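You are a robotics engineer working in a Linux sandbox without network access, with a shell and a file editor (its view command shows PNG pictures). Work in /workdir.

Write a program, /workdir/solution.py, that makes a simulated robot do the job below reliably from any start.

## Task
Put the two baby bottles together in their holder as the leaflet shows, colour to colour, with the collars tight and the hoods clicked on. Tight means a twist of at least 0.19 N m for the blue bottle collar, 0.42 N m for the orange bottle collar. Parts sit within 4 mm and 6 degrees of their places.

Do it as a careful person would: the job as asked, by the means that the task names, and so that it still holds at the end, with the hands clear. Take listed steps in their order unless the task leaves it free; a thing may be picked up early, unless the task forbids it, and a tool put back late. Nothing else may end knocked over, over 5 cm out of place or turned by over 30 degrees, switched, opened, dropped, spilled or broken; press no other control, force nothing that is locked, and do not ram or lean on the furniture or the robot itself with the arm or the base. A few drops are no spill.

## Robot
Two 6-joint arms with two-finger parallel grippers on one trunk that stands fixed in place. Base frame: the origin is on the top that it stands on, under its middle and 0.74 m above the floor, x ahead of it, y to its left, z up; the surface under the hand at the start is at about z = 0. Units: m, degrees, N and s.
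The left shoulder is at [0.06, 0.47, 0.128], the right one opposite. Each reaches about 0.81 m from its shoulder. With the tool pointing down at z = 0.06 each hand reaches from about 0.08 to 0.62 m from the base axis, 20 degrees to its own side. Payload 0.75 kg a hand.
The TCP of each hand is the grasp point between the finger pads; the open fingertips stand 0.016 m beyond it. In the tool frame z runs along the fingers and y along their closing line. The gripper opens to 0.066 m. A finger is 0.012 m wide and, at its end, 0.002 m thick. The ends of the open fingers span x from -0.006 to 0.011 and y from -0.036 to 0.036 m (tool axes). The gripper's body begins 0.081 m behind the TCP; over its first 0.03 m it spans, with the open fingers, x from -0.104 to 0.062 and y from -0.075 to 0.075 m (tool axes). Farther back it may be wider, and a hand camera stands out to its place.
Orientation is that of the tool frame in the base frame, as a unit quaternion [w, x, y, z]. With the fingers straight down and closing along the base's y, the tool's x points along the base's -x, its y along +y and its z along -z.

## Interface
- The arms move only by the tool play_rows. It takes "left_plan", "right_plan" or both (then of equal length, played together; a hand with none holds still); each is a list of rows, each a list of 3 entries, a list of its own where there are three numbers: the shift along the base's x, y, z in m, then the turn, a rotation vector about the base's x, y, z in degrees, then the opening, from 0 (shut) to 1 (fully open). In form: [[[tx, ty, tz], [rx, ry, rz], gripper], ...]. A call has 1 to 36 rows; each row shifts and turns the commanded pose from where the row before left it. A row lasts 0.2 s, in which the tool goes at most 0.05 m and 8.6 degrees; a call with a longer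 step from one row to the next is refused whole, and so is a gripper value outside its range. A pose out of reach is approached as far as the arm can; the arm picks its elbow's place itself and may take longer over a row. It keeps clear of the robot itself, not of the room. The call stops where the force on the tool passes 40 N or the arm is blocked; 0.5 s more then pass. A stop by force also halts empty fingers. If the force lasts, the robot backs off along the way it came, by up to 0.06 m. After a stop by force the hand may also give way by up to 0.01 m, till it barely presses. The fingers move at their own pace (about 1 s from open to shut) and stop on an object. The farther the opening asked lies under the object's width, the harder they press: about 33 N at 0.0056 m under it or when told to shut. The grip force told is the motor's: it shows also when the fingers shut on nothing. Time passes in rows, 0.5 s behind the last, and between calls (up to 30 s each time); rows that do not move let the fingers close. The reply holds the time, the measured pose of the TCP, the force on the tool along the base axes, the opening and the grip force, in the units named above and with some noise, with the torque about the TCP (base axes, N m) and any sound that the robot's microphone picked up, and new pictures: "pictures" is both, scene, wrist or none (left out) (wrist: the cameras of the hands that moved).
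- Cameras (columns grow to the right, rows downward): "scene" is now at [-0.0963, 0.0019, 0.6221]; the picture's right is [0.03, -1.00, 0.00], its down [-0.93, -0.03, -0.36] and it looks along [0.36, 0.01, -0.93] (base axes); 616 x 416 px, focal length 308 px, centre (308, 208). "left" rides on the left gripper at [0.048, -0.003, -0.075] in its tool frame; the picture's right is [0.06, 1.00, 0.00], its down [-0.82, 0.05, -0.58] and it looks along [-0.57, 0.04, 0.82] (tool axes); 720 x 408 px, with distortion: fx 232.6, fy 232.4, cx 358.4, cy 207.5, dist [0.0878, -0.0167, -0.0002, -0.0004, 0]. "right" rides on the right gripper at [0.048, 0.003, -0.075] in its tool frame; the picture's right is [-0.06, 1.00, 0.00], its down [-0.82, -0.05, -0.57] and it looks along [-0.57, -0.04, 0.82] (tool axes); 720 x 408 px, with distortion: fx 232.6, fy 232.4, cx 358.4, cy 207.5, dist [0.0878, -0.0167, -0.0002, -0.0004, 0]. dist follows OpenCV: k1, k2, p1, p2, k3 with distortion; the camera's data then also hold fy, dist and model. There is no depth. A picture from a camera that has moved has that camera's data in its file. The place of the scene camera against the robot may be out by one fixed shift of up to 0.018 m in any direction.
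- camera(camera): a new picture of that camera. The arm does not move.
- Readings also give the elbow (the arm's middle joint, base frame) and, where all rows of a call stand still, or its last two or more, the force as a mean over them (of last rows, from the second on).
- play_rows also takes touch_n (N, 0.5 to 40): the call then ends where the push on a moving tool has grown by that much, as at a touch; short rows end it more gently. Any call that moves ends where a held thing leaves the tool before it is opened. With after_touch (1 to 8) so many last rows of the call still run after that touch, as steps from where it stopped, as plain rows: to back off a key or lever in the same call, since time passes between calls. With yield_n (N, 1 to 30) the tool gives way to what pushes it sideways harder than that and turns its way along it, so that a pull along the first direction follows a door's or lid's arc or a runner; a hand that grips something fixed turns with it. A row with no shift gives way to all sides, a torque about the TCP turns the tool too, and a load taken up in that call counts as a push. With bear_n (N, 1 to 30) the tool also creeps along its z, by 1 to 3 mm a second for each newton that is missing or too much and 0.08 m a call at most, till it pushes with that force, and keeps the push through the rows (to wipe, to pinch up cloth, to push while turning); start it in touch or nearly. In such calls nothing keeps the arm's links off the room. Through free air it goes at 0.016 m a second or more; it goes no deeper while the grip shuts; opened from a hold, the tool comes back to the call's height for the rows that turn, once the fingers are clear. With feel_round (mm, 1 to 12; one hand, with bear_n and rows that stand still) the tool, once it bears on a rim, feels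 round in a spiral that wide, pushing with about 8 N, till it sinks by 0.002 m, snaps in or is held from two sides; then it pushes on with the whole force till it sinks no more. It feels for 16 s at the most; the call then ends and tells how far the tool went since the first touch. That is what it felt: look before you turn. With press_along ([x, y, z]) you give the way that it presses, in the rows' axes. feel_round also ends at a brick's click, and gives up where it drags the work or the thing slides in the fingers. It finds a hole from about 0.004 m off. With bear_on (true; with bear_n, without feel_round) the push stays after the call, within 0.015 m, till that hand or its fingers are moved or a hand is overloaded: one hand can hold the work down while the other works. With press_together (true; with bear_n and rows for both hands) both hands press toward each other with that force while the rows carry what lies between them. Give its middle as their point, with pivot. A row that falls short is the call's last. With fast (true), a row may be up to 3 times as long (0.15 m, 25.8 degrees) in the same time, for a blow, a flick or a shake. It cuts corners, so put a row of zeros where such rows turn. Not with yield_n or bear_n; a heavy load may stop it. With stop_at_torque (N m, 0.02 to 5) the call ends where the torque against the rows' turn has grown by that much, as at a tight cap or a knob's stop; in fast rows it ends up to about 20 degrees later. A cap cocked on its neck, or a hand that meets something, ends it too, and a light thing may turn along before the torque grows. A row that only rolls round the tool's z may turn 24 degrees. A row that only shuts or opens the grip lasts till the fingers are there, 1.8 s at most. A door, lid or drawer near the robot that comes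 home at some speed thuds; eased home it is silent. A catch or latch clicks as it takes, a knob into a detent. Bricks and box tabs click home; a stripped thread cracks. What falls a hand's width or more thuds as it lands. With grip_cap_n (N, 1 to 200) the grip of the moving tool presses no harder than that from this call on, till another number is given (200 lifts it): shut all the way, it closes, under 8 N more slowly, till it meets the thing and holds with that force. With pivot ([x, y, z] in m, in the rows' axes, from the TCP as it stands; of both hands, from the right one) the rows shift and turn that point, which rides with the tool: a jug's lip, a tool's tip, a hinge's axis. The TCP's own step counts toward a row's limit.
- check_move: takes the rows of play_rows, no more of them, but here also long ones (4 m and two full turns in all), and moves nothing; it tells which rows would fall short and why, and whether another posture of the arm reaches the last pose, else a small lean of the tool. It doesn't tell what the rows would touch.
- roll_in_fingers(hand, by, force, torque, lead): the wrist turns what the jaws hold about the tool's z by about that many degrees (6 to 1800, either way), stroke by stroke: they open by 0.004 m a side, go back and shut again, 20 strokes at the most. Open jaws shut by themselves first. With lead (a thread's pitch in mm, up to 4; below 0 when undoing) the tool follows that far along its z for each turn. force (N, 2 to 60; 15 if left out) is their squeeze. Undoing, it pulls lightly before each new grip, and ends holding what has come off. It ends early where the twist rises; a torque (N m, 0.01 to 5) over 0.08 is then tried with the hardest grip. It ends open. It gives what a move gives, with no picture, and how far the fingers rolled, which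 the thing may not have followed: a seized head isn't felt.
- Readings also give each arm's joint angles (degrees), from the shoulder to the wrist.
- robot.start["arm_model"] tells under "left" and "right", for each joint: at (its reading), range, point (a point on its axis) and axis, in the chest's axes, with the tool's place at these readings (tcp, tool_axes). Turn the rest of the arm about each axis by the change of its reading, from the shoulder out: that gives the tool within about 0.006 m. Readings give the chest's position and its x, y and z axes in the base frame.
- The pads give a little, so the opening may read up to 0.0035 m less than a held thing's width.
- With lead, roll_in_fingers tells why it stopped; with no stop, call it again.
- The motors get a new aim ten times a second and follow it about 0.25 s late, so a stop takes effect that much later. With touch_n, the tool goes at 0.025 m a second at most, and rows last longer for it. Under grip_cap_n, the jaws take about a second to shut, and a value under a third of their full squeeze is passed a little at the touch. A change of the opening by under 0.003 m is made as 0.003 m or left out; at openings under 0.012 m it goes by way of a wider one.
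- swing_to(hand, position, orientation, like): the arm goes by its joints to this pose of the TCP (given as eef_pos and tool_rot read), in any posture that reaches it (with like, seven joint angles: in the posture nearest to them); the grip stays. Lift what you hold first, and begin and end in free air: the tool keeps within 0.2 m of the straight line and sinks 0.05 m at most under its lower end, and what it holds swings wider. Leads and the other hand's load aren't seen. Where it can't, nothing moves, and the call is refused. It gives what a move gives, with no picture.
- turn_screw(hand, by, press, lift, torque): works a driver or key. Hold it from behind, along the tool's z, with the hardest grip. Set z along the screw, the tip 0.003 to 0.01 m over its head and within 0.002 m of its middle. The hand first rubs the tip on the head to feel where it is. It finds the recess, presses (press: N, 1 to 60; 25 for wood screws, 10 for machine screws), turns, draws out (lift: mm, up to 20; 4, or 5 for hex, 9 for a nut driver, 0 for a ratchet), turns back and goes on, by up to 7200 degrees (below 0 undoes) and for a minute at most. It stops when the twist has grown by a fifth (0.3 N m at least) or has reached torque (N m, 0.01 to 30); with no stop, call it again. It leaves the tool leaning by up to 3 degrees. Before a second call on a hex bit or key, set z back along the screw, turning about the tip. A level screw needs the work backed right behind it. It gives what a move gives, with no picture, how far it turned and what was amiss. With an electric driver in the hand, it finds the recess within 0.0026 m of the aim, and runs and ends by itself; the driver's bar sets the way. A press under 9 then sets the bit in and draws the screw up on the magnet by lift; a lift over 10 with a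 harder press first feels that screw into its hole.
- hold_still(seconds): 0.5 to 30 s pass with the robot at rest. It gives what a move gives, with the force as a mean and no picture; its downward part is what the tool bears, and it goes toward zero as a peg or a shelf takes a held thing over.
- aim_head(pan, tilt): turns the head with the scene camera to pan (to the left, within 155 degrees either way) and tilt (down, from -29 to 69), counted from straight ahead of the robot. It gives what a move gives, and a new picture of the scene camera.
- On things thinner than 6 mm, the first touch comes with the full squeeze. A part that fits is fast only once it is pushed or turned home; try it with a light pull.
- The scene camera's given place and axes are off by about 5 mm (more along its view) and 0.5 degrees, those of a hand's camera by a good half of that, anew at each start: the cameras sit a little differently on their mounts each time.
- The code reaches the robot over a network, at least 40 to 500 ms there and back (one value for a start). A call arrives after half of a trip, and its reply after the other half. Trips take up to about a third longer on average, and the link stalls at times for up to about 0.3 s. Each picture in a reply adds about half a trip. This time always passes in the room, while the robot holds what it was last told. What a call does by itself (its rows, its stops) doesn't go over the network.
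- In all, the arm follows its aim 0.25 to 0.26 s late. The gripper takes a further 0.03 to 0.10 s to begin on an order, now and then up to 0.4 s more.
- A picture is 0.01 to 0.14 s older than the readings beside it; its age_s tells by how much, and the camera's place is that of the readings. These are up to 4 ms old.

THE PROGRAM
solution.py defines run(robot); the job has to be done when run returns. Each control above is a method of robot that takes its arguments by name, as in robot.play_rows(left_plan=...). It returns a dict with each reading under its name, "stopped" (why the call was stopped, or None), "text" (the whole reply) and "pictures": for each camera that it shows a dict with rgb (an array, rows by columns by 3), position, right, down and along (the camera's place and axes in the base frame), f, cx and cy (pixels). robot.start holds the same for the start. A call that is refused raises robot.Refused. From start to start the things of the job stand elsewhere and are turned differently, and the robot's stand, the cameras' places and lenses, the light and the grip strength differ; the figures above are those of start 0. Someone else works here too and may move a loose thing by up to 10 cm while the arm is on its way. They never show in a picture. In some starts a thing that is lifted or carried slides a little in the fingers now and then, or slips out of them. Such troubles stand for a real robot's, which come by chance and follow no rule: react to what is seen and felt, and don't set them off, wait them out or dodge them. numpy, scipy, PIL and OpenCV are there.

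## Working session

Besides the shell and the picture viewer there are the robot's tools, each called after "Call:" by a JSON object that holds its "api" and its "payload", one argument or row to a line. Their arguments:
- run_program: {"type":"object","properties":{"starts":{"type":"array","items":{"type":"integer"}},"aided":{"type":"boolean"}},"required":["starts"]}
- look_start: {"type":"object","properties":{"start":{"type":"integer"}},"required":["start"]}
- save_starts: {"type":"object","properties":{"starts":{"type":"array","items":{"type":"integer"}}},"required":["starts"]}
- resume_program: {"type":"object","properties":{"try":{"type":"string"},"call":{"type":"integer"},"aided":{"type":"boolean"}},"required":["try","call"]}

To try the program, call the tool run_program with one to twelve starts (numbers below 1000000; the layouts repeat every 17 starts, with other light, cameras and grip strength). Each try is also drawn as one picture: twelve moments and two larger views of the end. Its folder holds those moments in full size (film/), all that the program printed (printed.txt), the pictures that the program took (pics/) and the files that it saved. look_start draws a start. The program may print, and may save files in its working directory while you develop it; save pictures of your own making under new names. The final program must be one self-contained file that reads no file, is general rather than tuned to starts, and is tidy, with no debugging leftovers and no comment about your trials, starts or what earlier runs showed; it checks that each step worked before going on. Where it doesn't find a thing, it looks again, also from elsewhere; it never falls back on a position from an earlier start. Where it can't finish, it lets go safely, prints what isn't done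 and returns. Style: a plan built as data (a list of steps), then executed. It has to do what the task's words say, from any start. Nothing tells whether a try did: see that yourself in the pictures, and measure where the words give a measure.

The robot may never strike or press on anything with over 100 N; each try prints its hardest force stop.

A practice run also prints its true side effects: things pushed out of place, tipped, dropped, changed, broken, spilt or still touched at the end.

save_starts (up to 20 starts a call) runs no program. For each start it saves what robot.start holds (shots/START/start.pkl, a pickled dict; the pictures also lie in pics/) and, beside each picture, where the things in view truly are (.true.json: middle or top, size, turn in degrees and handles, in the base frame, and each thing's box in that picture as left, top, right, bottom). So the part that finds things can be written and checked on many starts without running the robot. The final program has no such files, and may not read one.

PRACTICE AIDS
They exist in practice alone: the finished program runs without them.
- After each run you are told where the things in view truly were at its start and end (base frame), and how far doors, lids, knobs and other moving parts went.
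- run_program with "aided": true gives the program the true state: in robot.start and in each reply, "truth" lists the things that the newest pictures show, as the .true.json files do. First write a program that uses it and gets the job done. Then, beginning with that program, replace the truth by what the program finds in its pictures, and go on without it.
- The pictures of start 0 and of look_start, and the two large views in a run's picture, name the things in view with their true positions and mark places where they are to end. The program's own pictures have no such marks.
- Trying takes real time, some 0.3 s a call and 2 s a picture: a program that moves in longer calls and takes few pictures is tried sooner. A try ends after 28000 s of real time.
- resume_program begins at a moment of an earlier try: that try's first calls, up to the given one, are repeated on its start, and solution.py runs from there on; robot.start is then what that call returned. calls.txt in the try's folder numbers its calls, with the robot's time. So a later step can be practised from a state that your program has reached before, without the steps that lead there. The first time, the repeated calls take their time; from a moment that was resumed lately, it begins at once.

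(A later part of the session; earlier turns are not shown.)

```bash
cd /workdir && cat src/d_vision.py src/e_arm.py
```

```text
# ---------------------------------------------------------------- vision

def sample(image, pixels):
    pixels = pixels.astype(np.float32)
    return cv2.remap(image, pixels[..., 0], pixels[..., 1], cv2.INTER_LINEAR)


class Picture:
    """A white-balanced picture with its lens, and how much each pixel is like each paint."""

    def __init__(self, data, camera, blinds):
        self.camera, self.blinds = camera, blinds
        self.focal = np.array([data['f'], data.get('fy', data['f'])])
        self.centre = np.array([data['cx'], data['cy']]) - 0.5
        self.distortion = np.array(data.get('dist', np.zeros(5)), float)
        rgb = np.asarray(data['rgb'], np.float32)
        self.size = np.array(rgb.shape[1::-1])
        some = rgb[::4, ::4].reshape(-1, 3)
        grey = some[(some.mean(1) > 70) & (np.ptp(some, axis=1) < 0.25 * some.max(1))]
        grey = grey if len(grey) else np.full((1, 3), 128, np.float32)
        rgb = rgb / np.median(grey / grey.mean(1, keepdims=True), 0)
        self.channels = cv2.cvtColor(rgb, cv2.COLOR_RGB2YCrCb) * np.float32([1, 2, 2])
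        hue, sat, value = cv2.split(cv2.cvtColor(cv2.GaussianBlur(rgb, (0, 0), 0.7), cv2.COLOR_RGB2HSV))
        table = float(np.percentile(grey.mean(1), 35))
        tinted = ramp(sat * value, 6, 14)
        warm = ramp(abs(hue - 32), 27, 20) * tinted
        yellow, pale = ramp(hue - 28 * sat, 17, 22), 0.35 * ramp(sat, 0.12, 0.26)
        self.like = {
            DARK: ramp(value, 0.8 * table, 0.65 * table),
            WHITE: ramp(value, 1.12 * table, 1.3 * table) * ramp(sat, 0.25, 0.17),
            GREEN: ramp(abs(hue - 122), 45, 30) * ramp(sat, 0.08, 0.18) * tinted,
            TEAL: ramp(abs(hue - 178), 22, 14) * ramp(sat, 0.3, 0.5) * tinted,
            BLUE: ramp(abs(hue - 216), 26, 18) * np.maximum(ramp(sat, 0.17, 0.36), pale) * tinted,
            ORANGE: warm * np.maximum((1 - yellow) * ramp(sat, 0.3, 0.55), pale),
            AMBER: warm * yellow * ramp(sat, 0.17, 0.32),
        }

    def project(self, points):
        flat = points[..., :2] / np.maximum(points[..., 2:], 1e-4)
        r2 = np.minimum((flat ** 2).sum(-1, keepdims=True), 4.5)
        k1, k2, p1, p2 = self.distortion[:4]
        bent = flat * (1 + k1 * r2 + k2 * r2 ** 2 + 2 * flat @ [[p2], [p1]]) + r2 * [p2, p1]
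        return bent * self.focal + self.centre

    def rays(self, pixels):
        flat = ((np.asarray(pixels, float) - self.centre) / self.focal).reshape(-1, 1, 2)
        flat = cv2.undistortPoints(flat, np.eye(3), self.distortion).reshape(-1, 2)
        return unit(np.c_[flat, np.ones(len(flat))])

    def contains(self, pixels, margin=0):
        return ((pixels >= margin) & (pixels <= self.size - 1 - margin)).all(-1)

    def patches(self, colour):
        """Some pixels of each patch of that colour."""
        count, labels, stats, _ = cv2.connectedComponentsWithStats((self.like[colour] > 0.5).astype(np.uint8))
        return [np.argwhere(labels == i)[::stats[i, 4] // 100 + 1, ::-1] for i in range(1, count) if stats[i, 4] >= 25]

    def find_edges(self, pixels, normals, paints, reach):
        """How far out along each normal the paint ends; nan where no edge shows."""
        steps = np.arange(-reach - 3, reach + 3.1, 0.5)
        lines = pixels[:, None] + normals[:, None] * steps[:, None]
        values = sample(self.channels, lines)
        at, rows = np.arange(6, len(steps) - 6), np.arange(len(pixels))
        contrast = unit(values[:, at - 5] - values[:, at + 5])
        contrast[np.isin(paints, (WHITE, CLEAR))], contrast[paints == DARK] = X, -X
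        strength = ((values[:, at - 2] - values[:, at + 2]) * contrast).sum(2)
        for paint in set(paints) & set(self.like):
            like = sample(self.like[paint], lines[paints == paint])
            beyond = like[:, at + 6] if paint > WHITE else 0
            strength[paints == paint] *= ramp(np.maximum(like[:, at - 3], like[:, at - 5]) - beyond, 0.1, 0.5)
        best = (strength * np.exp(-0.5 * (steps[at] / reach) ** 2)).argmax(1)
        across = values[rows[:, None], at[best, None] + np.arange(-4, 5)]
        fall = np.maximum(-np.diff((across * contrast[rows, best, None]).sum(2)), 0) ** 2
        offset = steps[at[best]] + fall @ np.arange(-1.75, 2, 0.5) / (fall.sum(1) + 1e-6)
        return np.where((strength[rows, best] > 9) & (best > 0) & (best < len(at) - 1), offset, np.nan)


class Sight:
    """A body as a camera would see it at the present estimate."""

    def __init__(self, body, to_camera):
        self.shape = shape = body.shape
        self.pose = to_camera @ body.pose()
        self.middle = apply(self.pose, shape.middle)
        corners, normals = apply(self.pose, shape.points)[shape.faces], shape.normals @ self.pose[:3, :3].T
        levels = (normals * corners[:, 0]).sum(1)
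        self.front = levels < -1e-9
        self.facing = -levels / norm(corners.mean(1), axis=1)
        corners, self.normals, self.levels = corners[self.front], normals[self.front], levels[self.front]
        self.walls = np.cross(np.roll(corners, -1, 1), corners).transpose(1, 2, 0).astype(np.float32)

    def cast(self, rays):
        """Distance and paint of the first face that each ray meets."""
        depth, paint = np.full(len(rays), np.inf), np.full(len(rays), NOTHING)
        near = np.flatnonzero(norm(np.cross(rays, self.middle), axis=1) < self.shape.radius)
        ray, face = np.nonzero((rays[near].astype(np.float32) @ self.walls >= 0).all(0))
        distance = self.levels[face] / np.minimum((rays[near[ray]] * self.normals[face]).sum(1), -1e-12)
        order = np.argsort(-distance)
        depth[near[ray[order]]] = distance[order]
        paint[near[ray[order]]] = self.shape.paints[self.front][face[order]]
        return depth, paint


class View:
    """What a picture should show, and its comparison with what it does show."""

    def __init__(self, picture, bodies):
        self.picture = picture
        self.to_camera = inv(picture.camera.pose())
        self.sights = {body: Sight(body, self.to_camera) for body in bodies}

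    def cast_others(self, body, rays):
        depth, paint = np.full(len(rays), np.inf), np.full(len(rays), NOTHING)
        for other, sight in self.sights.items():
            if other is not body:
                distance, met = sight.cast(rays)
                depth, paint = np.minimum(depth, distance), np.where(distance < depth, met, paint)
        centres, radii = apply(self.to_camera, self.picture.blinds[:, :3]), self.picture.blinds[:, 3]
        along = rays @ centres.T
        met = (along > 0) & ((centres ** 2).sum(1) - along ** 2 < radii ** 2)
        distance = np.where(met, along, np.inf).min(1, initial=np.inf)
        return np.minimum(depth, distance), np.where(distance < depth, PLAIN, paint)

    def match(self, body, doubt):
        """Slides the body's coloured patch over the picture, within a covariance in pixels.

        Gives the best overlap, its shift, the patch's middle on the body and the share
        of the patch that is in view, or None where that is too little.
        """
        picture, colour, sight = self.picture, body.shape.colour, Sight(body, self.to_camera)
        points = apply(sight.pose, body.shape.coloured)
        pixels = picture.project(points[unit(points)[:, 2] > 0.4])
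        if not picture.contains(pixels).any():
            return None
        low, high = np.maximum(pixels.min(0), 0), np.minimum(pixels.max(0), picture.size)
        step = max(1.0, np.sqrt(np.prod(high - low)) / 60)

        def grid(border):
            counts = np.ceil((high - low) / step).astype(int)
            return low + step * np.stack(np.meshgrid(*[np.arange(-border, n + border + 1) for n in counts]), -1)

        window = grid(5)
        rays = picture.rays(window)
        (depth, paint), (other_depth, other_paint) = sight.cast(rays), self.cast_others(body, rays)
        inside = picture.contains(window).ravel()
        own = (paint == colour) & (depth < other_depth) & inside
        around = ~np.isin(paint, (colour, SHADE)) & (other_paint != colour) & inside
        seen = own.sum() / max((paint == colour).sum(), 1) * picture.contains(pixels).sum() / len(points)
        area = own.sum() * step ** 2
        if area < 20 or seen < 0.1:
            return None
        seen *= ramp(area, 0, 0.2 * np.prod(high - low))  # a sliver tells little
        border = int(min(3.5 * np.sqrt(np.diag(doubt).max()), 70) / step) + 1
        like = sample(picture.like[colour], grid(5 + border))
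        hit, stray = [cv2.matchTemplate(like, mask.reshape(window.shape[:2]).astype(np.float32), cv2.TM_CCORR)
                      for mask in (own, around)]
        overlap = (hit / (own.sum() + stray)).ravel()
        shifts = step * np.stack(np.meshgrid(*[np.arange(-border, border + 1)] * 2), -1).reshape(-1, 2)
        best = np.argmax(overlap - 0.01 * (shifts @ inv(doubt) * shifts).sum(1))
        return overlap[best], shifts[best], apply(inv(sight.pose), (rays[own] * depth[own, None]).mean(0)), seen

    def outline(self, body):
        """Points on the body where a paint should visibly end, their outward normals and paints."""
        picture, sight, shape = self.picture, self.sights[body], body.shape
        paints, beyond = shape.paints[:, None], shape.paints[shape.across]
        ends = ~sight.front[shape.across] | (beyond < paints) & (beyond > SHADE) & (paints > WHITE)
        ends &= (beyond != CLEAR) | (paints == CLEAR) | (sight.facing[:, None] > 0.4)
        face, side = np.nonzero(ends & sight.front[:, None] & (paints > PLAIN))
        first, second = shape.faces[face, side], shape.faces[face, (side + 1) % 4]
        start, end = shape.points[first], shape.points[second]
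        span = norm(unit(apply(sight.pose, end)) - unit(apply(sight.pose, start)), axis=1) * picture.focal[0]
        marks = np.arange(1, span.sum(), 2.5)
        edge = np.searchsorted(np.cumsum(span), marks)
        share = (1 - (np.cumsum(span)[edge] - marks) / span[edge])[:, None]
        points, paints = start[edge] + share * (end - start)[edge], shape.paints[face[edge]]
        seen = apply(sight.pose, points)
        pixels = picture.project(seen)
        along = unit(picture.project(apply(sight.pose, points + 0.01 * (end - start)[edge])) - pixels)
        normals = along[:, ::-1] * [-1, 1]
        keep = np.flatnonzero(picture.contains(pixels, 6) & (unit(seen)[:, 2] > 0.5))
        for offset in (0.4, 3, -1):
            if len(keep):
                rays = picture.rays(pixels[keep] + offset * normals[keep])
                (depth, paint), (other_depth, other_paint) = sight.cast(rays), self.cast_others(body, rays)
                same = np.where(depth < other_depth, paint, other_paint) == paints[keep]
                if offset > 0:
                    slack = np.where(paint == PLAIN, 12 * MM, 4 * MM)
                    keep = keep[~same & (np.minimum(depth + slack, other_depth + MM) > norm(seen[keep], axis=1))]
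                else:
                    keep = keep[same & (depth < other_depth)]
        self.last = first[edge[keep]], second[edge[keep]], share[keep]  # DEV
        return points[keep], normals[keep], paints[keep]


def pixel_rates(picture, body, points):
    """Where points on a body show, and how their pixels move with a twist of the body."""
    camera, places = picture.camera.pose(), apply(body.pose(), points)
    seen = apply(inv(camera), places)
    pixels = picture.project(seen)
    rates = np.stack([picture.project(seen + 1e-6 * axis) - pixels for axis in camera[:3, :3]], -1) / 1e-6
    return pixels, np.concatenate([rates, np.cross(places[..., None, :], rates)], -1)


def fit_patches(belief, picture, bodies):
    """Rough fit by coloured patches; moves the mean only. Gives each visible body's overlap and share in view."""
    cov, overlaps, seen, view = belief.cov, {}, {}, View(picture, bodies)
    coloured = [body for body in bodies if body.shape.colour > WHITE]
    for body in sorted(coloured, key=lambda b: norm(view.sights[b].middle) / b.shape.radius):
        twists = body.twists() - picture.camera.twists()
        rates = pixel_rates(picture, body, body.shape.coloured.mean(0))[1] @ twists
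        match = view.match(body, rates @ cov @ rates.T + 4 * np.eye(2))
        if match:
            overlaps[body], shift, middle, seen[body] = match
            if overlaps[body] > 0.4:
                rates = pixel_rates(picture, body, middle)[1] @ twists
                gain = cov @ rates.T @ inv(rates @ cov @ rates.T + (1.5 + 0.1 * norm(shift)) ** 2 * np.eye(2))
                belief.mean = belief.mean + gain @ shift
                cov, view = cov - gain @ rates @ cov, View(picture, bodies)
    return overlaps, seen


def edge_terms(picture, body, outline, reach):
    """Normal equations for a twist of the body from its edges, and which of them fit."""
    points, normals, paints = outline
    pixels, rates = pixel_rates(picture, body, points)
    offsets = picture.find_edges(pixels, normals, paints, reach)
    found, offsets = np.isfinite(offsets), np.nan_to_num(offsets)
    distance = norm(apply(body.pose(), points) - picture.camera.place(), axis=1)
    sigma = np.hypot(0.45, 0.15 * MM * picture.focal[0] / distance)
    weights = found / (1 + (offsets / (sigma * reach / 2)) ** 2) ** 2 / sigma ** 2
    weights *= np.where(paints == CLEAR, 0.3, 1) * min(0.5, 25 / len(points))
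    rows = np.c_[np.einsum('ni,nij->nj', normals, rates), offsets, sigma]
    sums = rows.T @ (rows * weights[:, None])
    sums -= np.outer(sums[7], sums[7]) / (sums[7, 7] + 2)  # all edges may lie a little in or out
    return sums[:6, :6], sums[:6, 6], found & (abs(offsets) < 2.5 * sigma)


def support(picture, bodies, body):
    """How well a picture bears out the estimate of a body, by its edges and its patch (0 to 1)."""
    view = View(picture, bodies)
    outline, match = view.outline(body), view.match(body, 0.1 * np.eye(2))
    if len(outline[0]) < 8 or not match:
        return 0.0
    return edge_terms(picture, body, outline, 2)[2].mean() * match[0]


def observe(belief, picture, bodies, also=()):
    """Updates the belief by a picture. Gives, for each body in view, how well it fits (0 to 1)."""
    prior = belief.mean.copy()
    overlaps, seen = fit_patches(belief, picture, bodies)
    fits = dict.fromkeys(overlaps, 0.0)
    used = [body for body in overlaps if overlaps[body] > 0.1] + list(also)
    for reaches in [(24, 16, 10)] * bool(also) + [(7, 5), (4, 3), (3, 2, 2)]:
        view = View(picture, bodies)
        outlines = {body: view.outline(body) for body in used}
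        for body in used:
            if (outlines[body][2] > CLEAR).sum() < 8:
                del outlines[body]
                fits.pop(body, None)
        for reach in reaches:
            information, pull = np.zeros_like(belief.cov), np.zeros_like(prior)
            for body, outline in outlines.items():
                matrix, vector, fitting = edge_terms(picture, body, outline, reach)
                fits[body] = fitting[outline[2] > CLEAR].mean()
                if reach > 2 or fits[body] > 0.35:
                    twists = body.twists() - picture.camera.twists()
                    information += twists.T @ matrix @ twists
                    pull += twists.T @ vector
            cov = np.linalg.solve(np.eye(len(prior)) + belief.cov @ information, belief.cov)
            belief.mean = prior + cov @ (pull + information @ (belief.mean - prior))
    belief.cov = (cov + cov.T) / 2
    picture.overlaps = overlaps  # DEV
    return {body: fit for body, fit in fits.items() if fit > 0.6 or seen.get(body, 1) > 0.5}


# ---------------------------------------------------------------- arms

LOWEST = np.radians([-172, -100, 15, -120, -102, -172])
HIGHEST = np.radians([172, 68, 170, 120, 123, 172])
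STIFFNESS = np.array([43, 265, 227, 10, 37, 10.0])
SAG = np.radians([0, 0.15, 0.15, 0, 0, 0])
SLACK = np.radians([0.15, 0.12, 0.12, 0.25, 0.25, 0.25])
UPPER_ARM, FOREARM, HAND = np.array([0.05955, 0, 0.3]), 0.3, 0.1997
WIDEST = 0.066


def pointing(yaw, pitch=0.0):
    """Tool axes with the fingers leaning from straight down toward a heading."""
    return turn(yaw * Z) @ turn(-pitch * Y) @ np.diag([-1.0, 1, -1])


def steps_between(start, end, length, angle):
    return max(norm((end - start)[:3, 3]) / length, norm(turn_vector(end[:3, :3] @ start[:3, :3].T)) / angle)


def camera_pose(data):
    left, _, right = np.linalg.svd(np.array([data['right'], data['down'], data['along']], float).T)
    return frame(data['position'], left @ right)


def beads(start, end, radius, count):
    """Spheres (x, y, z, radius) along a line."""
    return np.c_[np.linspace(start, end, count), np.full(count, radius)]


def hand_spheres(opening):
    half = opening / 2 / MM
    finger = [(3, 1, 9, 7), (3, 5, -5, 11), (1, 11, -24, 17), (0, 18, -48, 23), (0, 22, -75, 25)]
    rest = [(0, -48, -97, 30), (0, 0, -97, 30), (0, 48, -97, 30), (51, 0, -86, 14), (-82, 0, -112, 32),
            (-48, 0, -122, 30), (0, 0, -140, 42), (0, 0, -175, 40)]
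    return np.array([(x, side * (half + y), z, r) for side in (1, -1) for x, y, z, r in finger] + rest) * MM


class Arm:
    """One arm with its hand and camera. Joint angles are true ones unless called read or aim."""

    def __init__(self, robot, belief, hand):
        self.robot, self.belief, self.hand = robot, belief, hand
        self.side = 1 if hand == 'left' else -1
        self.shoulder = np.array([0.06, 0.47 * self.side, 0.128])
        self.offset = belief.add(np.radians([1.2, 0.8, 0.8, 2.5, 2.5, 2.5]))
        self.flex = belief.add(np.radians([0, 0.1, 0.1, 0, 0.5, 0]))
        self.slack = belief.add(SLACK)
        self.camera, self.grasp = Body(belief, hand), Body(belief, 'grasp')
        self.fingers = [Body(belief, 'finger', finger_shape(side)) for side in (1, -1)]
        self.read, self.held, self.width, self.heard = None, None, 0.0, ''
        self.grip, self.drift = 1.0, np.zeros((2, 6))
        self.note(robot.start)
        self.aim, self.aim_sure = self.read - SAG * self.weight(self.read), False
        mount = inv(self.forward(self.read)[0]) @ camera_pose(robot.start['pictures'][hand])
        self.camera.attach(self, mount, spread(2.5, 2, 2.5, 0.25, 0.25, 0.25))

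    def forward(self, joints):
        """The tool's pose, and a point on and the direction of each joint's axis."""
        sign = -self.side
        waist = turn(sign * joints[0] * Z)
        elbow = self.shoulder + waist @ turn(joints[1] * Y) @ UPPER_ARM
        forearm = waist @ turn((joints[1] + joints[2] - np.pi / 2) * Y) @ turn(sign * joints[3] * X)
        wrist = elbow + FOREARM * forearm[:, 0]
        tool = forearm @ turn((joints[4] + np.pi / 2) * Y) @ turn(sign * joints[5] * Z)
        points = np.array([self.shoulder, self.shoulder, elbow, wrist, wrist, wrist])
        axes = np.array([sign * Z, waist[:, 1], waist[:, 1], sign * forearm[:, 0], forearm[:, 1], sign * tool[:, 2]])
        return frame(wrist + HAND * tool[:, 2], tool), points, axes

    def inverse(self, pose, stretch=0.595):
        """Joint angles for a tool pose, or None where it is out of reach."""
        sign, wrist = -self.side, apply(pose, -HAND * Z) - self.shoulder
        if not 0.1 < norm(wrist) < stretch:
            return None
        upper, crook = norm(UPPER_ARM), np.arctan2(UPPER_ARM[0], UPPER_ARM[2])
        bend = np.arccos((wrist @ wrist - upper ** 2 - FOREARM ** 2) / (2 * upper * FOREARM))
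        lean = np.arctan2(norm(wrist[:2]), wrist[2]) - np.arctan2(FOREARM * np.sin(bend), upper + FOREARM * np.cos(bend))
        rest = (turn(heading(wrist) * Z) @ turn((lean + bend - np.pi / 2) * Y)).T @ pose[:3, :3]
        way = -1 if rest[2, 2] > 0 else 1
        joints = np.array([sign * heading(wrist), lean - crook, bend + crook,
                           sign * np.arctan2(way * rest[1, 2], -way * rest[2, 2]),
                           way * np.arccos(np.clip(rest[0, 2], -1, 1)),
                           sign * np.arctan2(way * rest[0, 1], -way * rest[0, 0])])
        return joints if (joints > LOWEST).all() and (joints < HIGHEST).all() else None

    def reach(self, pose):
        joints = self.inverse(pose)
        if joints is None:
            raise Trouble(f'the {self.hand} hand cannot reach there')
        return joints

    def weight(self, joints):
        """The torque of the arm's own weight on each joint."""
        tool, points, axes = self.forward(joints)
        shoulder, elbow, wrist = points[1:4]
        masses = [(1, 0.8, 0.3 * shoulder + 0.7 * elbow), (2, 0.73, 0.37 * elbow + 0.63 * wrist),
                  (5, 0.72, apply(tool, [-0.017, 0, -0.1]))]
        return sum((np.arange(6) <= last) * np.cross(axes, centre - points)[:, 2] * -9.81 * mass
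                   for last, mass, centre in masses)

    def errors(self, joints):
        mean = self.belief.mean
        return mean[self.offset] + mean[self.slack] + mean[self.flex] * self.weight(joints)

    def joints(self):
        mean = self.belief.mean
        return self.read + mean[self.offset] + mean[self.slack] + mean[self.flex] * self.load

    def pose(self):
        return self.forward(self.joints())[0]

    def twists(self):
        _, points, axes = self.forward(self.joints())
        twists = np.zeros((6, len(self.belief.mean)))
        twists[:, self.offset] = twists[:, self.slack] = np.c_[np.cross(points, axes), axes].T
        twists[:, self.flex] = twists[:, self.offset] * self.load
        return twists

    def spheres(self, joints):
        tool, points, _ = self.forward(joints)
        hand = hand_spheres(WIDEST)
        return np.r_[np.c_[apply(tool, hand[:, :3]), hand[:, 3]], beads(points[3], points[2], 0.042, 8),
                     beads(points[2], (points[1] + points[2]) / 2, 0.045, 4)]

    def note(self, reply):
        """Takes over the readings; the tool's pose refines the rounded joint angles."""
        read = np.radians(np.delete(reply[self.hand + '_joint angles'], 2))
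        tool, points, axes = self.forward(read)
        rotation = Rotation.from_quat(np.roll(reply[self.hand + '_tool_rot'], -1)).as_matrix()
        rates = np.r_[9 * np.cross(axes, tool[:3, 3] - points).T, axes.T, np.eye(6)]
        misses = np.r_[9 * (reply[self.hand + '_eef_pos'] - tool[:3, 3]), turn_vector(rotation @ tool[:3, :3].T), [0] * 6]
        read += np.linalg.lstsq(rates, misses, rcond=None)[0]
        if self.read is not None:
            keep = np.exp(-np.sqrt(abs(read - self.read) / (20 * DEG)))
            self.belief.fade(self.slack, keep, SLACK * np.sqrt(1 - keep ** 2))
        self.read, self.load = read, self.weight(read)
        self.opening = reply[self.hand + '_opening']
        self.twist = reply[self.hand + '_ft_torque'][2]
        self.heard += ''.join(line for line in reply.get('text', '').splitlines() if line.startswith('heard'))
        for finger, side in zip(self.fingers, (1, -1)):
            finger.attach(self, frame(side * self.opening / 2 * Y), spread(0.2, 0.1, 0.2, 0.1, 0.1, 0.1))

    def swing(self, aim):
        """Goes by the joints, which also tells the robot the aim outright."""
        pose = self.forward(aim)[0]
        reply = self.robot.swing_to(hand=self.hand, position=pose[:3, 3].tolist(),
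                                    orientation=np.roll(Rotation.from_matrix(pose[:3, :3]).as_quat(), 1).tolist(),
                                    like=np.insert(np.degrees(aim), 2, 0).tolist())
        self.aim, self.aim_sure = aim, True
        self.check(reply)

    def check(self, reply):
        self.note(reply)
        short = any('out of reach' in key for key in reply)
        if reply['stopped'] or short:
            self.aim, self.aim_sure = self.read - short * SAG * self.load, False
            raise Trouble(reply['stopped'] or f'the {self.hand} hand fell short')

    def rows(self, aims):
        poses = [self.forward(aim)[0] for aim in [self.aim, *aims]]
        return {self.hand + '_plan': [
            [(b[:3, 3] - a[:3, 3]).tolist(), np.degrees(turn_vector(b[:3, :3] @ a[:3, :3].T)).round(7).tolist(), self.grip]
            for a, b in zip(poses, poses[1:])]}

    def send(self, aims, rest=1, **options):
        """Plays one row for each aim, then rows at rest."""
        if not self.aim_sure:
            with suppress(self.robot.Refused):
                self.swing(self.aim)
        aims = aims + [aims[-1] if aims else self.aim] * rest
        for first in range(0, len(aims), 36):
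            batch = aims[first:first + 36]
            reply = self.robot.play_rows(**self.rows(batch), **options)
            self.aim = batch[-1]
            self.check(reply)

    def clears_body(self, pose):
        """Asks the robot whether a tool pose, with some room round it, is clear of its own body."""
        shifts = [(0, 0, 40), (0, 0, -3), (4, 0, -3), (0, 4, -3), (-4, 0, -3), (0, -4, -3)]
        targets = [self.inverse(shifted(pose, np.array(shift) * MM)) for shift in shifts]
        if any(joints is None for joints in targets):
            return False
        aims = [self.aim_for(joints - self.errors(joints), np.zeros(6)) for joints in targets]
        way = list(np.linspace(self.aim, aims[0], 5)[1:-1])
        return 'body' not in self.robot.check_move(**self.rows(way + aims))['text']

    def aim_for(self, read, way):
        """The aim that brings soft, rubbing joints to these readings, each coming from one side."""
        load = self.weight(read)
        friction = np.radians([0.1, 0.15 + 0.085 * abs(load[1]), 0.25, 0.14, 0.2, 0.1])
        return read - SAG * load + way * friction - self.drift[0] * (1 + way) / 2 - self.drift[1] * (1 - way) / 2

    def follow(self, path, free=True):
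        """Goes through close joint positions. In free air it eases off at the end and learns from the miss."""
        read, way, aims = self.read, np.zeros(6), []
        for joints in path:
            wanted = joints - self.errors(joints)
            moves = abs(wanted - read) > 0.04 * DEG
            read, way = np.where(moves, wanted, read), np.where(moves, np.sign(wanted - read), way)
            aims.append(self.aim_for(read, way))
        self.send(aims + aims[-1:] * 2 + [self.aim_for(read, 0.3 * way)] * free)
        if free:
            self.drift += 0.3 * np.clip(self.read - read, -0.4 * DEG, 0.4 * DEG) * [way > 0, way < 0]

    def travel(self, corners):
        """Goes along straight lines in joint space, swinging past a straight wrist."""
        path, straight = [], False
        for start, end in zip(corners, corners[1:]):
            poses = [self.forward(joints)[0] for joints in np.linspace(start, end, 7)]
            count = int(6 * max(steps_between(a, b, 22 * MM, 5 * DEG) for a, b in zip(poses, poses[1:]))) + 3
            for share in (1 - np.cos(np.linspace(0, np.pi, count))) / 2:
                joints = start + share * (end - start)
                if abs(joints[4]) < 12 * DEG:
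                    straight = True
                elif straight:
                    if path:
                        self.follow(path)
                    self.swing(self.aim_for(joints - self.errors(joints), np.zeros(6)))
                    path, straight = [joints], False
                else:
                    path.append(joints)
        self.follow(path)

    def glide(self, goal, step=8 * MM, free=True):
        """Moves the tool in a straight line."""
        start = self.pose()
        shift, spin = goal[:3, 3] - start[:3, 3], turn_vector(goal[:3, :3] @ start[:3, :3].T)
        count = int(steps_between(start, goal, step, 4 * DEG)) + 1
        self.follow([self.reach(frame(start[:3, 3] + share * shift, turn(share * spin) @ start[:3, :3]))
                     for share in np.arange(1, count + 1) / count], free)

    def settle(self, goal, within, point=(0, 0, 0)):
        """Brings a point of the tool to its place; the wrist makes up the last small miss."""
        for _ in range(7):
            joints = self.joints()
            tool, points, axes = self.forward(joints)
            miss = apply(goal, point) - apply(tool, point)
            if abs(miss[2]) > max(within, 1.2 * MM) or norm(miss[:2]) > within + 2 * MM \
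                    or norm(turn_vector(goal[:3, :3] @ tool[:3, :3].T)) > 1.2 * DEG:
                self.glide(goal)
            elif norm(miss[:2]) > within:
                rates = np.cross(axes, apply(tool, point) - points)[3:5].T
                joints[3:5] += np.linalg.lstsq(rates * [[1], [1], [0.3]], miss * [1, 1, 0.3], rcond=None)[0]
                self.follow([joints])
            else:
                return

    def bear(self, poses, force):
        """Goes through tool poses while pushing down with about that force."""
        aims = []
        for pose, push in zip(poses, np.broadcast_to(force, len(poses))):
            joints = self.reach(pose)
            _, points, axes = self.forward(joints)
            give = np.cross(axes, pose[:3, 3] - points)[:, 2] * -push / STIFFNESS
            aims.append(self.aim_for(joints - self.errors(joints), np.zeros(6)) + give)
        self.send(aims, rest=2)

    def set_opening(self, opening, force=200):
        self.grip = opening / WIDEST
        self.send([], rest=3, grip_cap_n=force)
```

```bash
cd /workdir && cat src/f_room.py src/g_parts.py src/i_plan.py
```

```text
# ---------------------------------------------------------------- the room

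MAST = beads([0, 0, 0.06], [-0.15, 0, 0.6], 0.02, 30)
FEET = [((0, 0, 0), [(50, 0), (50, 40), (42, 75), (0, 75)])] + \
       [((0.06, y, 0), [(105, 0), (105, 20), (85, 20), (85, 90), (60, 90), (60, 160), (0, 160)]) for y in (0.47, -0.47)]
FIXED = np.concatenate([Shape(turned(profile, PLAIN)).cloud + place for place, profile in FEET])
FARTHEST = 0.58
STANDING = spread(8, 8, 0.1, 0.1, 0.1, 5)


def on_table(place):
    return -0.1 < place[0] < 0.62 and abs(place[1]) < 0.7


def resting(shape, place, rotation=np.eye(3)):
    """The pose of a shape that touches the table, with its middle over a place."""
    return frame([*(place - rotation[:2] @ shape.middle), -(shape.points @ rotation[2]).min()], rotation)


def resting_turns(thing):
    """The ways that a thing may be turned on the table."""
    for lie in [0, *thing.shape.lies] if thing.doubtful else [0]:
        oblong = thing.shape in (RING_SHAPE, HOLDER_SHAPE)
        for yaw in range(0, 360 if 0 < lie < 3 else 180 if oblong else 1, 12):
            yield turn(yaw * DEG * Z) @ turn(lie * X)


class Room:
    """What the robot knows of the things around it, and how it looks and gets about."""

    def __init__(self, robot, shapes):
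        self.robot, self.belief = robot, Belief()
        self.arms = [Arm(robot, self.belief, hand) for hand in ('left', 'right')]
        self.head, self.probe = Body(self.belief, 'scene'), Body(self.belief, 'probe')
        self.head.attach(None, frame(), spread(10, 10, 12, 0.5, 0.5, 0.5))
        self.leaflet = Body(self.belief, 'leaflet', LEAFLET_SHAPE)
        self.things = {name: Body(self.belief, name, shape) for name, shape in shapes.items()}
        self.refuted = []

    def other(self, arm):
        return self.arms[arm is self.arms[0]]

    def known(self):
        return [thing for thing in [*self.things.values(), self.leaflet] if thing.known]

    def stack(self, thing):
        """A thing with all that sits on it."""
        return [thing] + [part for child in self.known() if child.parent is thing for part in self.stack(child)]

    def clouds(self, ignore=()):
        """Points on each thing that stands about."""
        return [apply(thing.pose(), thing.shape.cloud) for thing in self.known() if thing not in ignore]

    # looking

    def snap(self, arm=None):
        camera = arm.camera if arm else self.head
        reply = self.robot.camera(camera=camera.name)
        self.reply = reply  # DEV
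        data = reply['pictures'][camera.name]
        if not arm:
            camera.base = camera_pose(data)
        blinds = [MAST] + [other.spheres(other.joints()) for other in self.arms if other is not arm]
        return Picture(data, camera, np.concatenate(blinds))

    def shown(self, picture):
        return self.known() + (picture.camera.parent.fingers if picture.camera.parent else [])

    def look(self, arm=None, also=(), picture=None):
        """Takes a picture, by a hand or else by the head. Gives how well each thing in view fits."""
        picture, belief = picture or self.snap(arm), self.belief
        loose = [thing for thing in self.things.values() if not thing.parent]
        for thing in loose:
            thing.loosen(0.02 * STANDING)
        before = belief.mean.copy(), belief.cov.copy()
        fits = observe(belief, picture, self.shown(picture), also)
        moved = [thing for thing in loose if fits.get(thing, 1) < 0.7]
        found = self.spot(picture, [thing for thing in loose if not thing.known or fits.get(thing, 1) < 0.35])
        if moved or found:
            belief.mean, belief.cov = before
            earlier = {thing: (thing.pose(), thing.known) for thing in found}
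            for thing in moved:
                thing.loosen(STANDING)
            for thing, pose in found.items():
                thing.attach(None, pose, STANDING)
            fits = observe(belief, picture, self.shown(picture), also)
            for thing, (pose, known) in earlier.items():
                if fits.get(thing, 0) < 0.6:
                    thing.attach(None, pose, STANDING)
                    thing.known, fits[thing] = known, 0
        self.report(picture, fits)  # DEV
        return fits

    def try_at(self, view, shape, pixel, rotation):
        """Lays a shape on the table where a pixel shows it. Gives its overlap there, and that pose."""
        picture, overlap = view.picture, 0
        camera, pose = picture.camera.pose(), resting(shape, (0, 0), rotation)
        anchor, self.probe.shape = apply(pose, shape.coloured.mean(0)), shape
        for reach in (0.5, 0.1, 0):
            ray = camera[:3, :3] @ picture.rays(pixel)[0]
            distance = (camera[2, 3] - anchor[2]) / max(-ray[2], 1e-3)
            self.probe.base = shifted(pose, camera[:3, 3] + distance * ray - anchor)
            if distance < 0.05 or not on_table(self.probe.place()):
                return 0, pose
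            if reach:
                match = view.match(self.probe, (reach * shape.radius * picture.focal[0] / distance) ** 2 * np.eye(2))
                if not match or match[0] < 0.2:
                    return 0, pose
                overlap, pixel = match[0], pixel + match[1]
        return overlap, self.probe.base

    def candidates(self, picture, things):
        """Where things may lie, by the coloured patches that nothing else explains, as (overlap, pose, thing)."""
        absent = [part for thing in things for part in self.stack(thing)]
        view, offers = View(picture, [body for body in self.shown(picture) if body not in absent]), []
        for thing in things:
            colour = thing.shape.colour
            for patch in picture.patches(colour):
                if np.isin(view.cast_others(None, picture.rays(patch))[1], (colour, PLAIN, CLEAR)).mean() < 0.5:
                    offers += [(*self.try_at(view, thing.shape, patch.mean(0), rotation), thing)
                               for rotation in resting_turns(thing)]
        return sorted((offer for offer in offers if offer[0] > 0.4), key=lambda offer: -offer[0])

    def spot(self, picture, things):
        """Looks for things at places that are free. Gives their poses."""
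        absent = [part for thing in things for part in self.stack(thing)] + [arm.held for arm in self.arms]
        found = {}
        for _, pose, thing in self.candidates(picture, things):
            if thing not in found:
                taken = [MAST[:1, :3]] + self.clouds(absent + [self.things['holder']] * thing.doubtful)
                taken += [apply(found[other], other.shape.cloud) for other in found]
                taken += [[place] for shape, place in self.refuted if shape is thing.shape]
                if norm((np.concatenate(taken) - apply(pose, thing.shape.coloured.mean(0)))[:, :2], axis=1).min() > 0.015:
                    found[thing] = pose
        return found

    def likeliest(self, picture, thing, body, guesses, lead=0.0):
        """Takes on the best guess at a thing's shape, and at the pose and play of the body that carries it.

        A guess with more play than the best so far has to fit better by the lead.
        """
        belief, bodies = self.belief, self.shown(picture)
        mean, cov, best, score = belief.mean.copy(), belief.cov.copy(), guesses[0], -1

        def assume(guess):
            belief.mean, belief.cov = mean.copy(), cov.copy()
            thing.shape, body.base = guess[:2]
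            body.loosen(guess[2])

        for guess in guesses:
            handicap = lead * (norm(guess[2]) > norm(best[2]))
            if score + handicap < 0.95:
                assume(guess)
                observe(belief, picture, bodies)
                new = support(picture, bodies, thing)
                self.guess_log(picture, thing, guess, new)  # DEV
                if new > score + handicap:
                    best, score = guess, new
        assume(best)

    def find_lie(self, picture, thing):
        """Finds how a thing lies on the table near where it is thought to be."""
        poses, middle = [thing.pose()], apply(thing.pose(), thing.shape.middle)
        for _, pose, _ in self.candidates(picture, [thing]):
            ends = apply(pose, thing.shape.middle + [[0, 0, 0], [0, 0, 0.03]])
            new = all(norm(ends - apply(other, thing.shape.middle + [[0, 0, 0], [0, 0, 0.03]])) > 0.012
                      for other in poses[1:])
            if new and len(poses) < 8 and norm(ends[0] - middle) < 0.12:
                poses.append(pose)
        thing.attach(None, poses[0], np.zeros(6))
        self.likeliest(picture, thing, thing, [(thing.shape, pose, STANDING) for pose in poses])

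    def find_leaflet(self, picture):
        """Finds the leaflet by its lower edge, the longest bright one on the table."""
        ground = np.mgrid[0.15:0.5:0.003, -0.6:0.6:0.005, 0:1][..., 0].transpose(1, 2, 0)
        edge, best = np.float32([[-1] * 10 + [1] * 84 + [-1] * 10]), 35
        for yaw in np.radians(np.arange(-30, 30.1, 0.5)):
            places = ground @ turn(yaw * Z).T
            luma = sample(picture.channels, picture.project(apply(inv(picture.camera.pose()), places)))[..., 0]
            steps = ramp(luma[3:] / (luma[:-3] + 1), 1.05, 1.35) * (places[3:, :, 0] < 0.54)
            _, score, _, (column, row) = cv2.minMaxLoc(cv2.matchTemplate(steps, edge, cv2.TM_CCORR))
            if score > best:
                best = score
                self.leaflet.attach(None, frame(places[row + 1, column + 52], turn(yaw * Z)), np.zeros(6))
        self.leaflet.score = best  # DEV

    def find_turn(self, picture, thing):
        """Finds how a thing is turned about its own axis."""
        view, base, offers = View(picture, self.shown(picture)), thing.base, []
        for yaw in np.radians(np.arange(-90, 90, 5)):
            thing.base = base @ frame(rotation=turn(yaw * Z))
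            offers.append(((view.match(thing, 4 * np.eye(2)) or [0])[0], thing.base))
        poses = base, max(offers, key=lambda offer: offer[0])[1]
        self.likeliest(picture, thing, thing, [(thing.shape, pose, spread(0.7, 0.7, 0.2, 0.3, 0.3, 3)) for pose in poses])

    # getting about

    def clearance(self, arm, ignore=(), other_joints=None):
        """A function that tells how far the arm and its load are from all else, for given joint angles."""
        carried, other = self.stack(arm.held) if arm.held else [], self.other(arm)
        tree = cKDTree(np.concatenate([FIXED] + self.clouds([*ignore, *carried])))
        load = np.concatenate([np.zeros((0, 3))] + [apply(inv(arm.pose()) @ thing.pose(), thing.shape.cloud[::9])
                                                    for thing in carried if thing not in ignore])
        balls = np.r_[MAST, other.spheres(other.joints() if other_joints is None else other_joints)]

        def gap(joints):
            spheres = np.r_[arm.spheres(joints), np.c_[apply(arm.forward(joints)[0], load), np.full(len(load), 2 * MM)]]
            centres = spheres[:, :3]
            apart = [tree.query(centres, distance_upper_bound=0.1)[0], FARTHEST - centres[:, 0],
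                     centres[:, 2] + 0.02 * (spheres[:, 3] < 12 * MM),
                     (norm(centres[:, None] - balls[:, :3], axis=2) - balls[:, 3]).min(1)]
            return (np.min(apart, 0) - spheres[:, 3]).min()

        return gap

    def go(self, arm, pose):
        """Moves a hand to a pose along the lowest way that is clear."""
        start, goal, gap = arm.joints(), arm.reach(pose), self.clearance(arm)
        ends = [(arm.forward(joints)[0][:3, 3], gap(joints)) for joints in (start, goal)]

        def raised(joints, height, farthest=0.58):
            tool = arm.forward(joints)[0]
            tool[2, 3] = max(tool[2, 3], height)
            wrist = apply(tool, -HAND * Z) - arm.shoulder
            out = min(norm(wrist[:2]), np.sqrt(max(farthest ** 2 - wrist[2] ** 2, 0.04)))
            tool[:2, 3] += unit(wrist[:2]) * out - wrist[:2]
            found = arm.inverse(tool)
            return joints if found is None else found

        def shortfall(corners):
            worst = 0
            for a, b in zip(corners, corners[1:]):
                for joints in np.linspace(a, b, int(abs(b - a) @ [2, 2, 2, 1, 1, 0.5] / (4 * DEG)) + 2):
                    place = arm.forward(joints)[0][:3, 3]
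                    wanted = min(0.025, *[there - 2 * MM + 0.15 * norm(place - end) for end, there in ends])
                    worst = max(worst, wanted - gap(joints))
            return worst

        ways = [[start, goal]] + [[start, raised(start, z), raised(goal, z), goal] for z in (0.12, 0.16, 0.2, 0.24, 0.28)]
        ways += [[start, raised(start, z), raised(start, z, out), raised(goal, z, out), raised(goal, z), goal]
                 for z in (0.22, 0.3) for out in (0.48, 0.4)]
        tried = []
        for way in ways:
            tried.append(shortfall(way))
            if tried[-1] == 0:
                break
        self.log('go', arm.hand, pose[:3, 3], 'ways', np.array(tried) / MM, 'ends', ends[0][1], ends[1][1])  # DEV
        if min(tried) > 0.015:
            raise Trouble(f'no clear way for the {arm.hand} hand')
        way = ways[int(np.argmin(tried))]
        arm.travel(way[:1] + [b for a, b in zip(way, way[1:]) if abs(b - a).max() > 1e-6 or b is goal])

    def park(self, arm):
        pose = frame(arm.shoulder + [0.24, -0.04 * arm.side, 0.14], pointing(-10 * DEG * arm.side))
        if norm(arm.pose()[:3, 3] - pose[:3, 3]) > 0.03:
            self.go(arm, pose)


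# ---------------------------------------------------------------- parts and grips

PAD = np.array([3, 0, 8]) * MM
FINGERTIP = np.array([3.5, 0, 16]) * MM
IN_VIEW = np.array([-40, 0, 90]) * MM
YAWS = np.radians(np.arange(-180, 180, 15))
PITCHES = np.radians([0, 10, 20, 30, -10, -20])
THREAD = 4 * MM / (2 * np.pi)


def grip_pose(place, yaw, pitch, point=PAD):
    """The tool's pose with one of its points at a place."""
    return frame(place, pointing(yaw, pitch)) @ frame(-point)


@dataclass
class Part:
    """How a part is held and where it goes."""
    shape: Shape
    on: str             # the thing that it sits on
    seat: np.ndarray    # its final place on that
    rest: float         # how high over its seat it lies when only laid on
    entry: float        # how high over its seat it begins to go on
    clear: float        # how high over its seat it is free to move sideways
    grip: float         # the height on it where the fingers take it from above
    waist: float        # the height on it where they take it from the side
    width: float        # the opening of the fingers on it
    tipping: float      # a tilt from which it falls back upright
    squeeze: float
    twist: float        # the twist that makes it tight, in N m

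    def grips(self, fallen):
        """Tool poses in the part's frame, in sets that are alike by the part's symmetry."""
        ring = self.shape is RING_SHAPE
        for pitch in np.radians([*range(40, 170, 8), *range(-40, -170, -8)]) if fallen else PITCHES:
            height = self.waist + (self.grip - self.waist) * np.cos(pitch) + PAD[0] * abs(np.sin(pitch))
            if not (ring and fallen):
                yield [grip_pose(height * Z, yaw, pitch) for yaw in ((0, np.pi) if ring else YAWS)]
            elif abs(pitch) > 60 * DEG:
                yield [grip_pose(HANDLE_GRIP * [side, 1, 1], yaw * DEG, pitch) for side in (1, -1) for yaw in (90, -90)]


def make_part(shape, on, seat, sizes, tipping, squeeze=200, twist=0.0):
    return Part(shape, on, np.array(seat) * MM, *np.array(sizes) * MM, tipping * DEG, squeeze, twist)


def bottle_parts(name, colour, socket, twist):
    bottle = f'{name} bottle'
    return {
        bottle: make_part(bottle_shape(colour), 'holder', (socket, 0, 6), (0, 24, 24, 84, 70, 53), 0),
        f'{name} teat': make_part(TEAT_SHAPE, bottle, (0, 0, 110), (0, 5, 5, 18, 15, 26), 20, squeeze=6),
        f'{name} collar': make_part(collar_shape(colour), bottle, (0, 0, 104), (8, 15.5, 47.5, 11.5, 5, 49), 56,
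                                    twist=twist),
        f'{name} hood': make_part(hood_shape(colour), bottle, (0, 0, 115), (1.3, 7, 37, 14, 14, 47), 28, squeeze=12),
    }


PARTS = {**bottle_parts('blue', BLUE, 60, 0.19), **bottle_parts('orange', ORANGE, -60, 0.42),
         'handle ring': make_part(RING_SHAPE, 'orange bottle', (0, 0, 98), (0, 17, 61, 3, 3, 51), 0)}
HANDLE_GRIP, HANDLE_WIDTH = np.array([53.5, 0, -22]) * MM, 6 * MM


@dataclass
class Goal:
    """Where a part is to be put: on a target, or else on the table, there perhaps tipped."""
    target: Body
    place: np.ndarray
    tip: float = 0.0
    entry: float = 0.0
    clear: float = 0.02

    def base(self):
        return self.target.pose() if self.target else frame()

    def layings(self, shape, closing):
        """The poses that the part may have there, given the fingers' closing line in the part's frame."""
        if self.target:
            return [frame(self.place, turn(yaw * Z)) for yaw in ((0, np.pi) if shape is RING_SHAPE else YAWS)]
        tipped = [resting(shape, (0, 0), turn(tip * closing)) for tip in {self.tip, -self.tip}]
        return [frame([*self.place, 0], turn(yaw * Z)) @ pose for yaw in YAWS for pose in tipped]


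def way_back(pose):
    """The shift that takes a hand away from a grip."""
    return 0.06 * unit(Z - pose[:3, 2])


def strain(arm, gap, pose, back, farthest=0.583):
    """How awkward a tool pose is together with one some way back; infinite where either is impossible."""
    lean, askew = np.pi - tilt(pose), abs(pose[2, 1])
    if lean > 82 * DEG or askew > 0.2:
        return np.inf
    total = 1.5 * lean ** 2 + 30 * askew ** 2
    for tool in (pose, shifted(pose, back)):
        joints = arm.inverse(tool, farthest)
        room = -1 if joints is None or abs(joints[4]) < 16 * DEG or abs(joints[5]) > 163 * DEG else gap(joints)
        if room < 0:
            return np.inf
        stretch = norm(apply(tool, -HAND * Z) - arm.shoulder)
        total += ramp(stretch, 0.55, 0.583) + 4 * ramp(room, 0.02, 0) ** 2 + joints[3] ** 2 + 0.05 * joints[5] ** 2
    return total


def cheapest_first(offers):
    """Sorts tuples that begin with a strain, and leaves out the impossible ones."""
    return sorted((offer for offer in offers if offer[0] < np.inf), key=lambda offer: offer[0])


# ---------------------------------------------------------------- the plan

Step = namedtuple('Step', 'number action name')
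PLAN = [Step(number, *step) for number, step in enumerate([
    ('survey', 'table'),
    ('fit', 'blue bottle'),
    ('fit', 'orange bottle'),
    ('fit', 'handle ring'),
    ('fit', 'blue teat'),
    ('fit', 'orange teat'),
    ('fit', 'blue collar'),
    ('screw', 'blue collar'),
    ('fit', 'orange collar'),
    ('screw', 'orange collar'),
    ('align', 'handle ring'),
    ('tighten', 'blue collar'),
    ('tighten', 'orange collar'),
    ('align', 'handle ring'),
    ('fit', 'blue hood'),
    ('click', 'blue hood'),
    ('fit', 'orange hood'),
    ('click', 'orange hood'),
    ('review', 'work'),
])]
TRIES = {'survey': 3, 'fit': 8, 'screw': 4, 'align': 3, 'tighten': 3, 'click': 3, 'review': 2}
NEEDED_TO_GO_ON = ('survey', 'fit', 'screw')


def run(robot):
    job, failures = Job(robot), Counter()
    dev_start(job)  # DEV
    while steps := [step for step in PLAN if step not in job.done and failures[step] < TRIES[step.action]]:
        step = steps[0]
        dev_step(job, step)  # DEV
        try:
            getattr(job, step.action)(step.name)
            job.done.add(step)
        except (Trouble, robot.Refused) as trouble:
            print(f'Trying to {step.action} the {step.name}: {trouble}')
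            failures[step] += 1
            job.recover()
            if failures[step] == TRIES[step.action] and step.action in NEEDED_TO_GO_ON:
                break
    for arm in job.arms:
        with suppress(Trouble, robot.Refused):
            job.room.park(arm)
    left = [f'{step.action} the {step.name}' for step in PLAN if step not in job.done]
    print('Not done: ' + ', '.join(left) if left else 'Both bottles are put together.')
```

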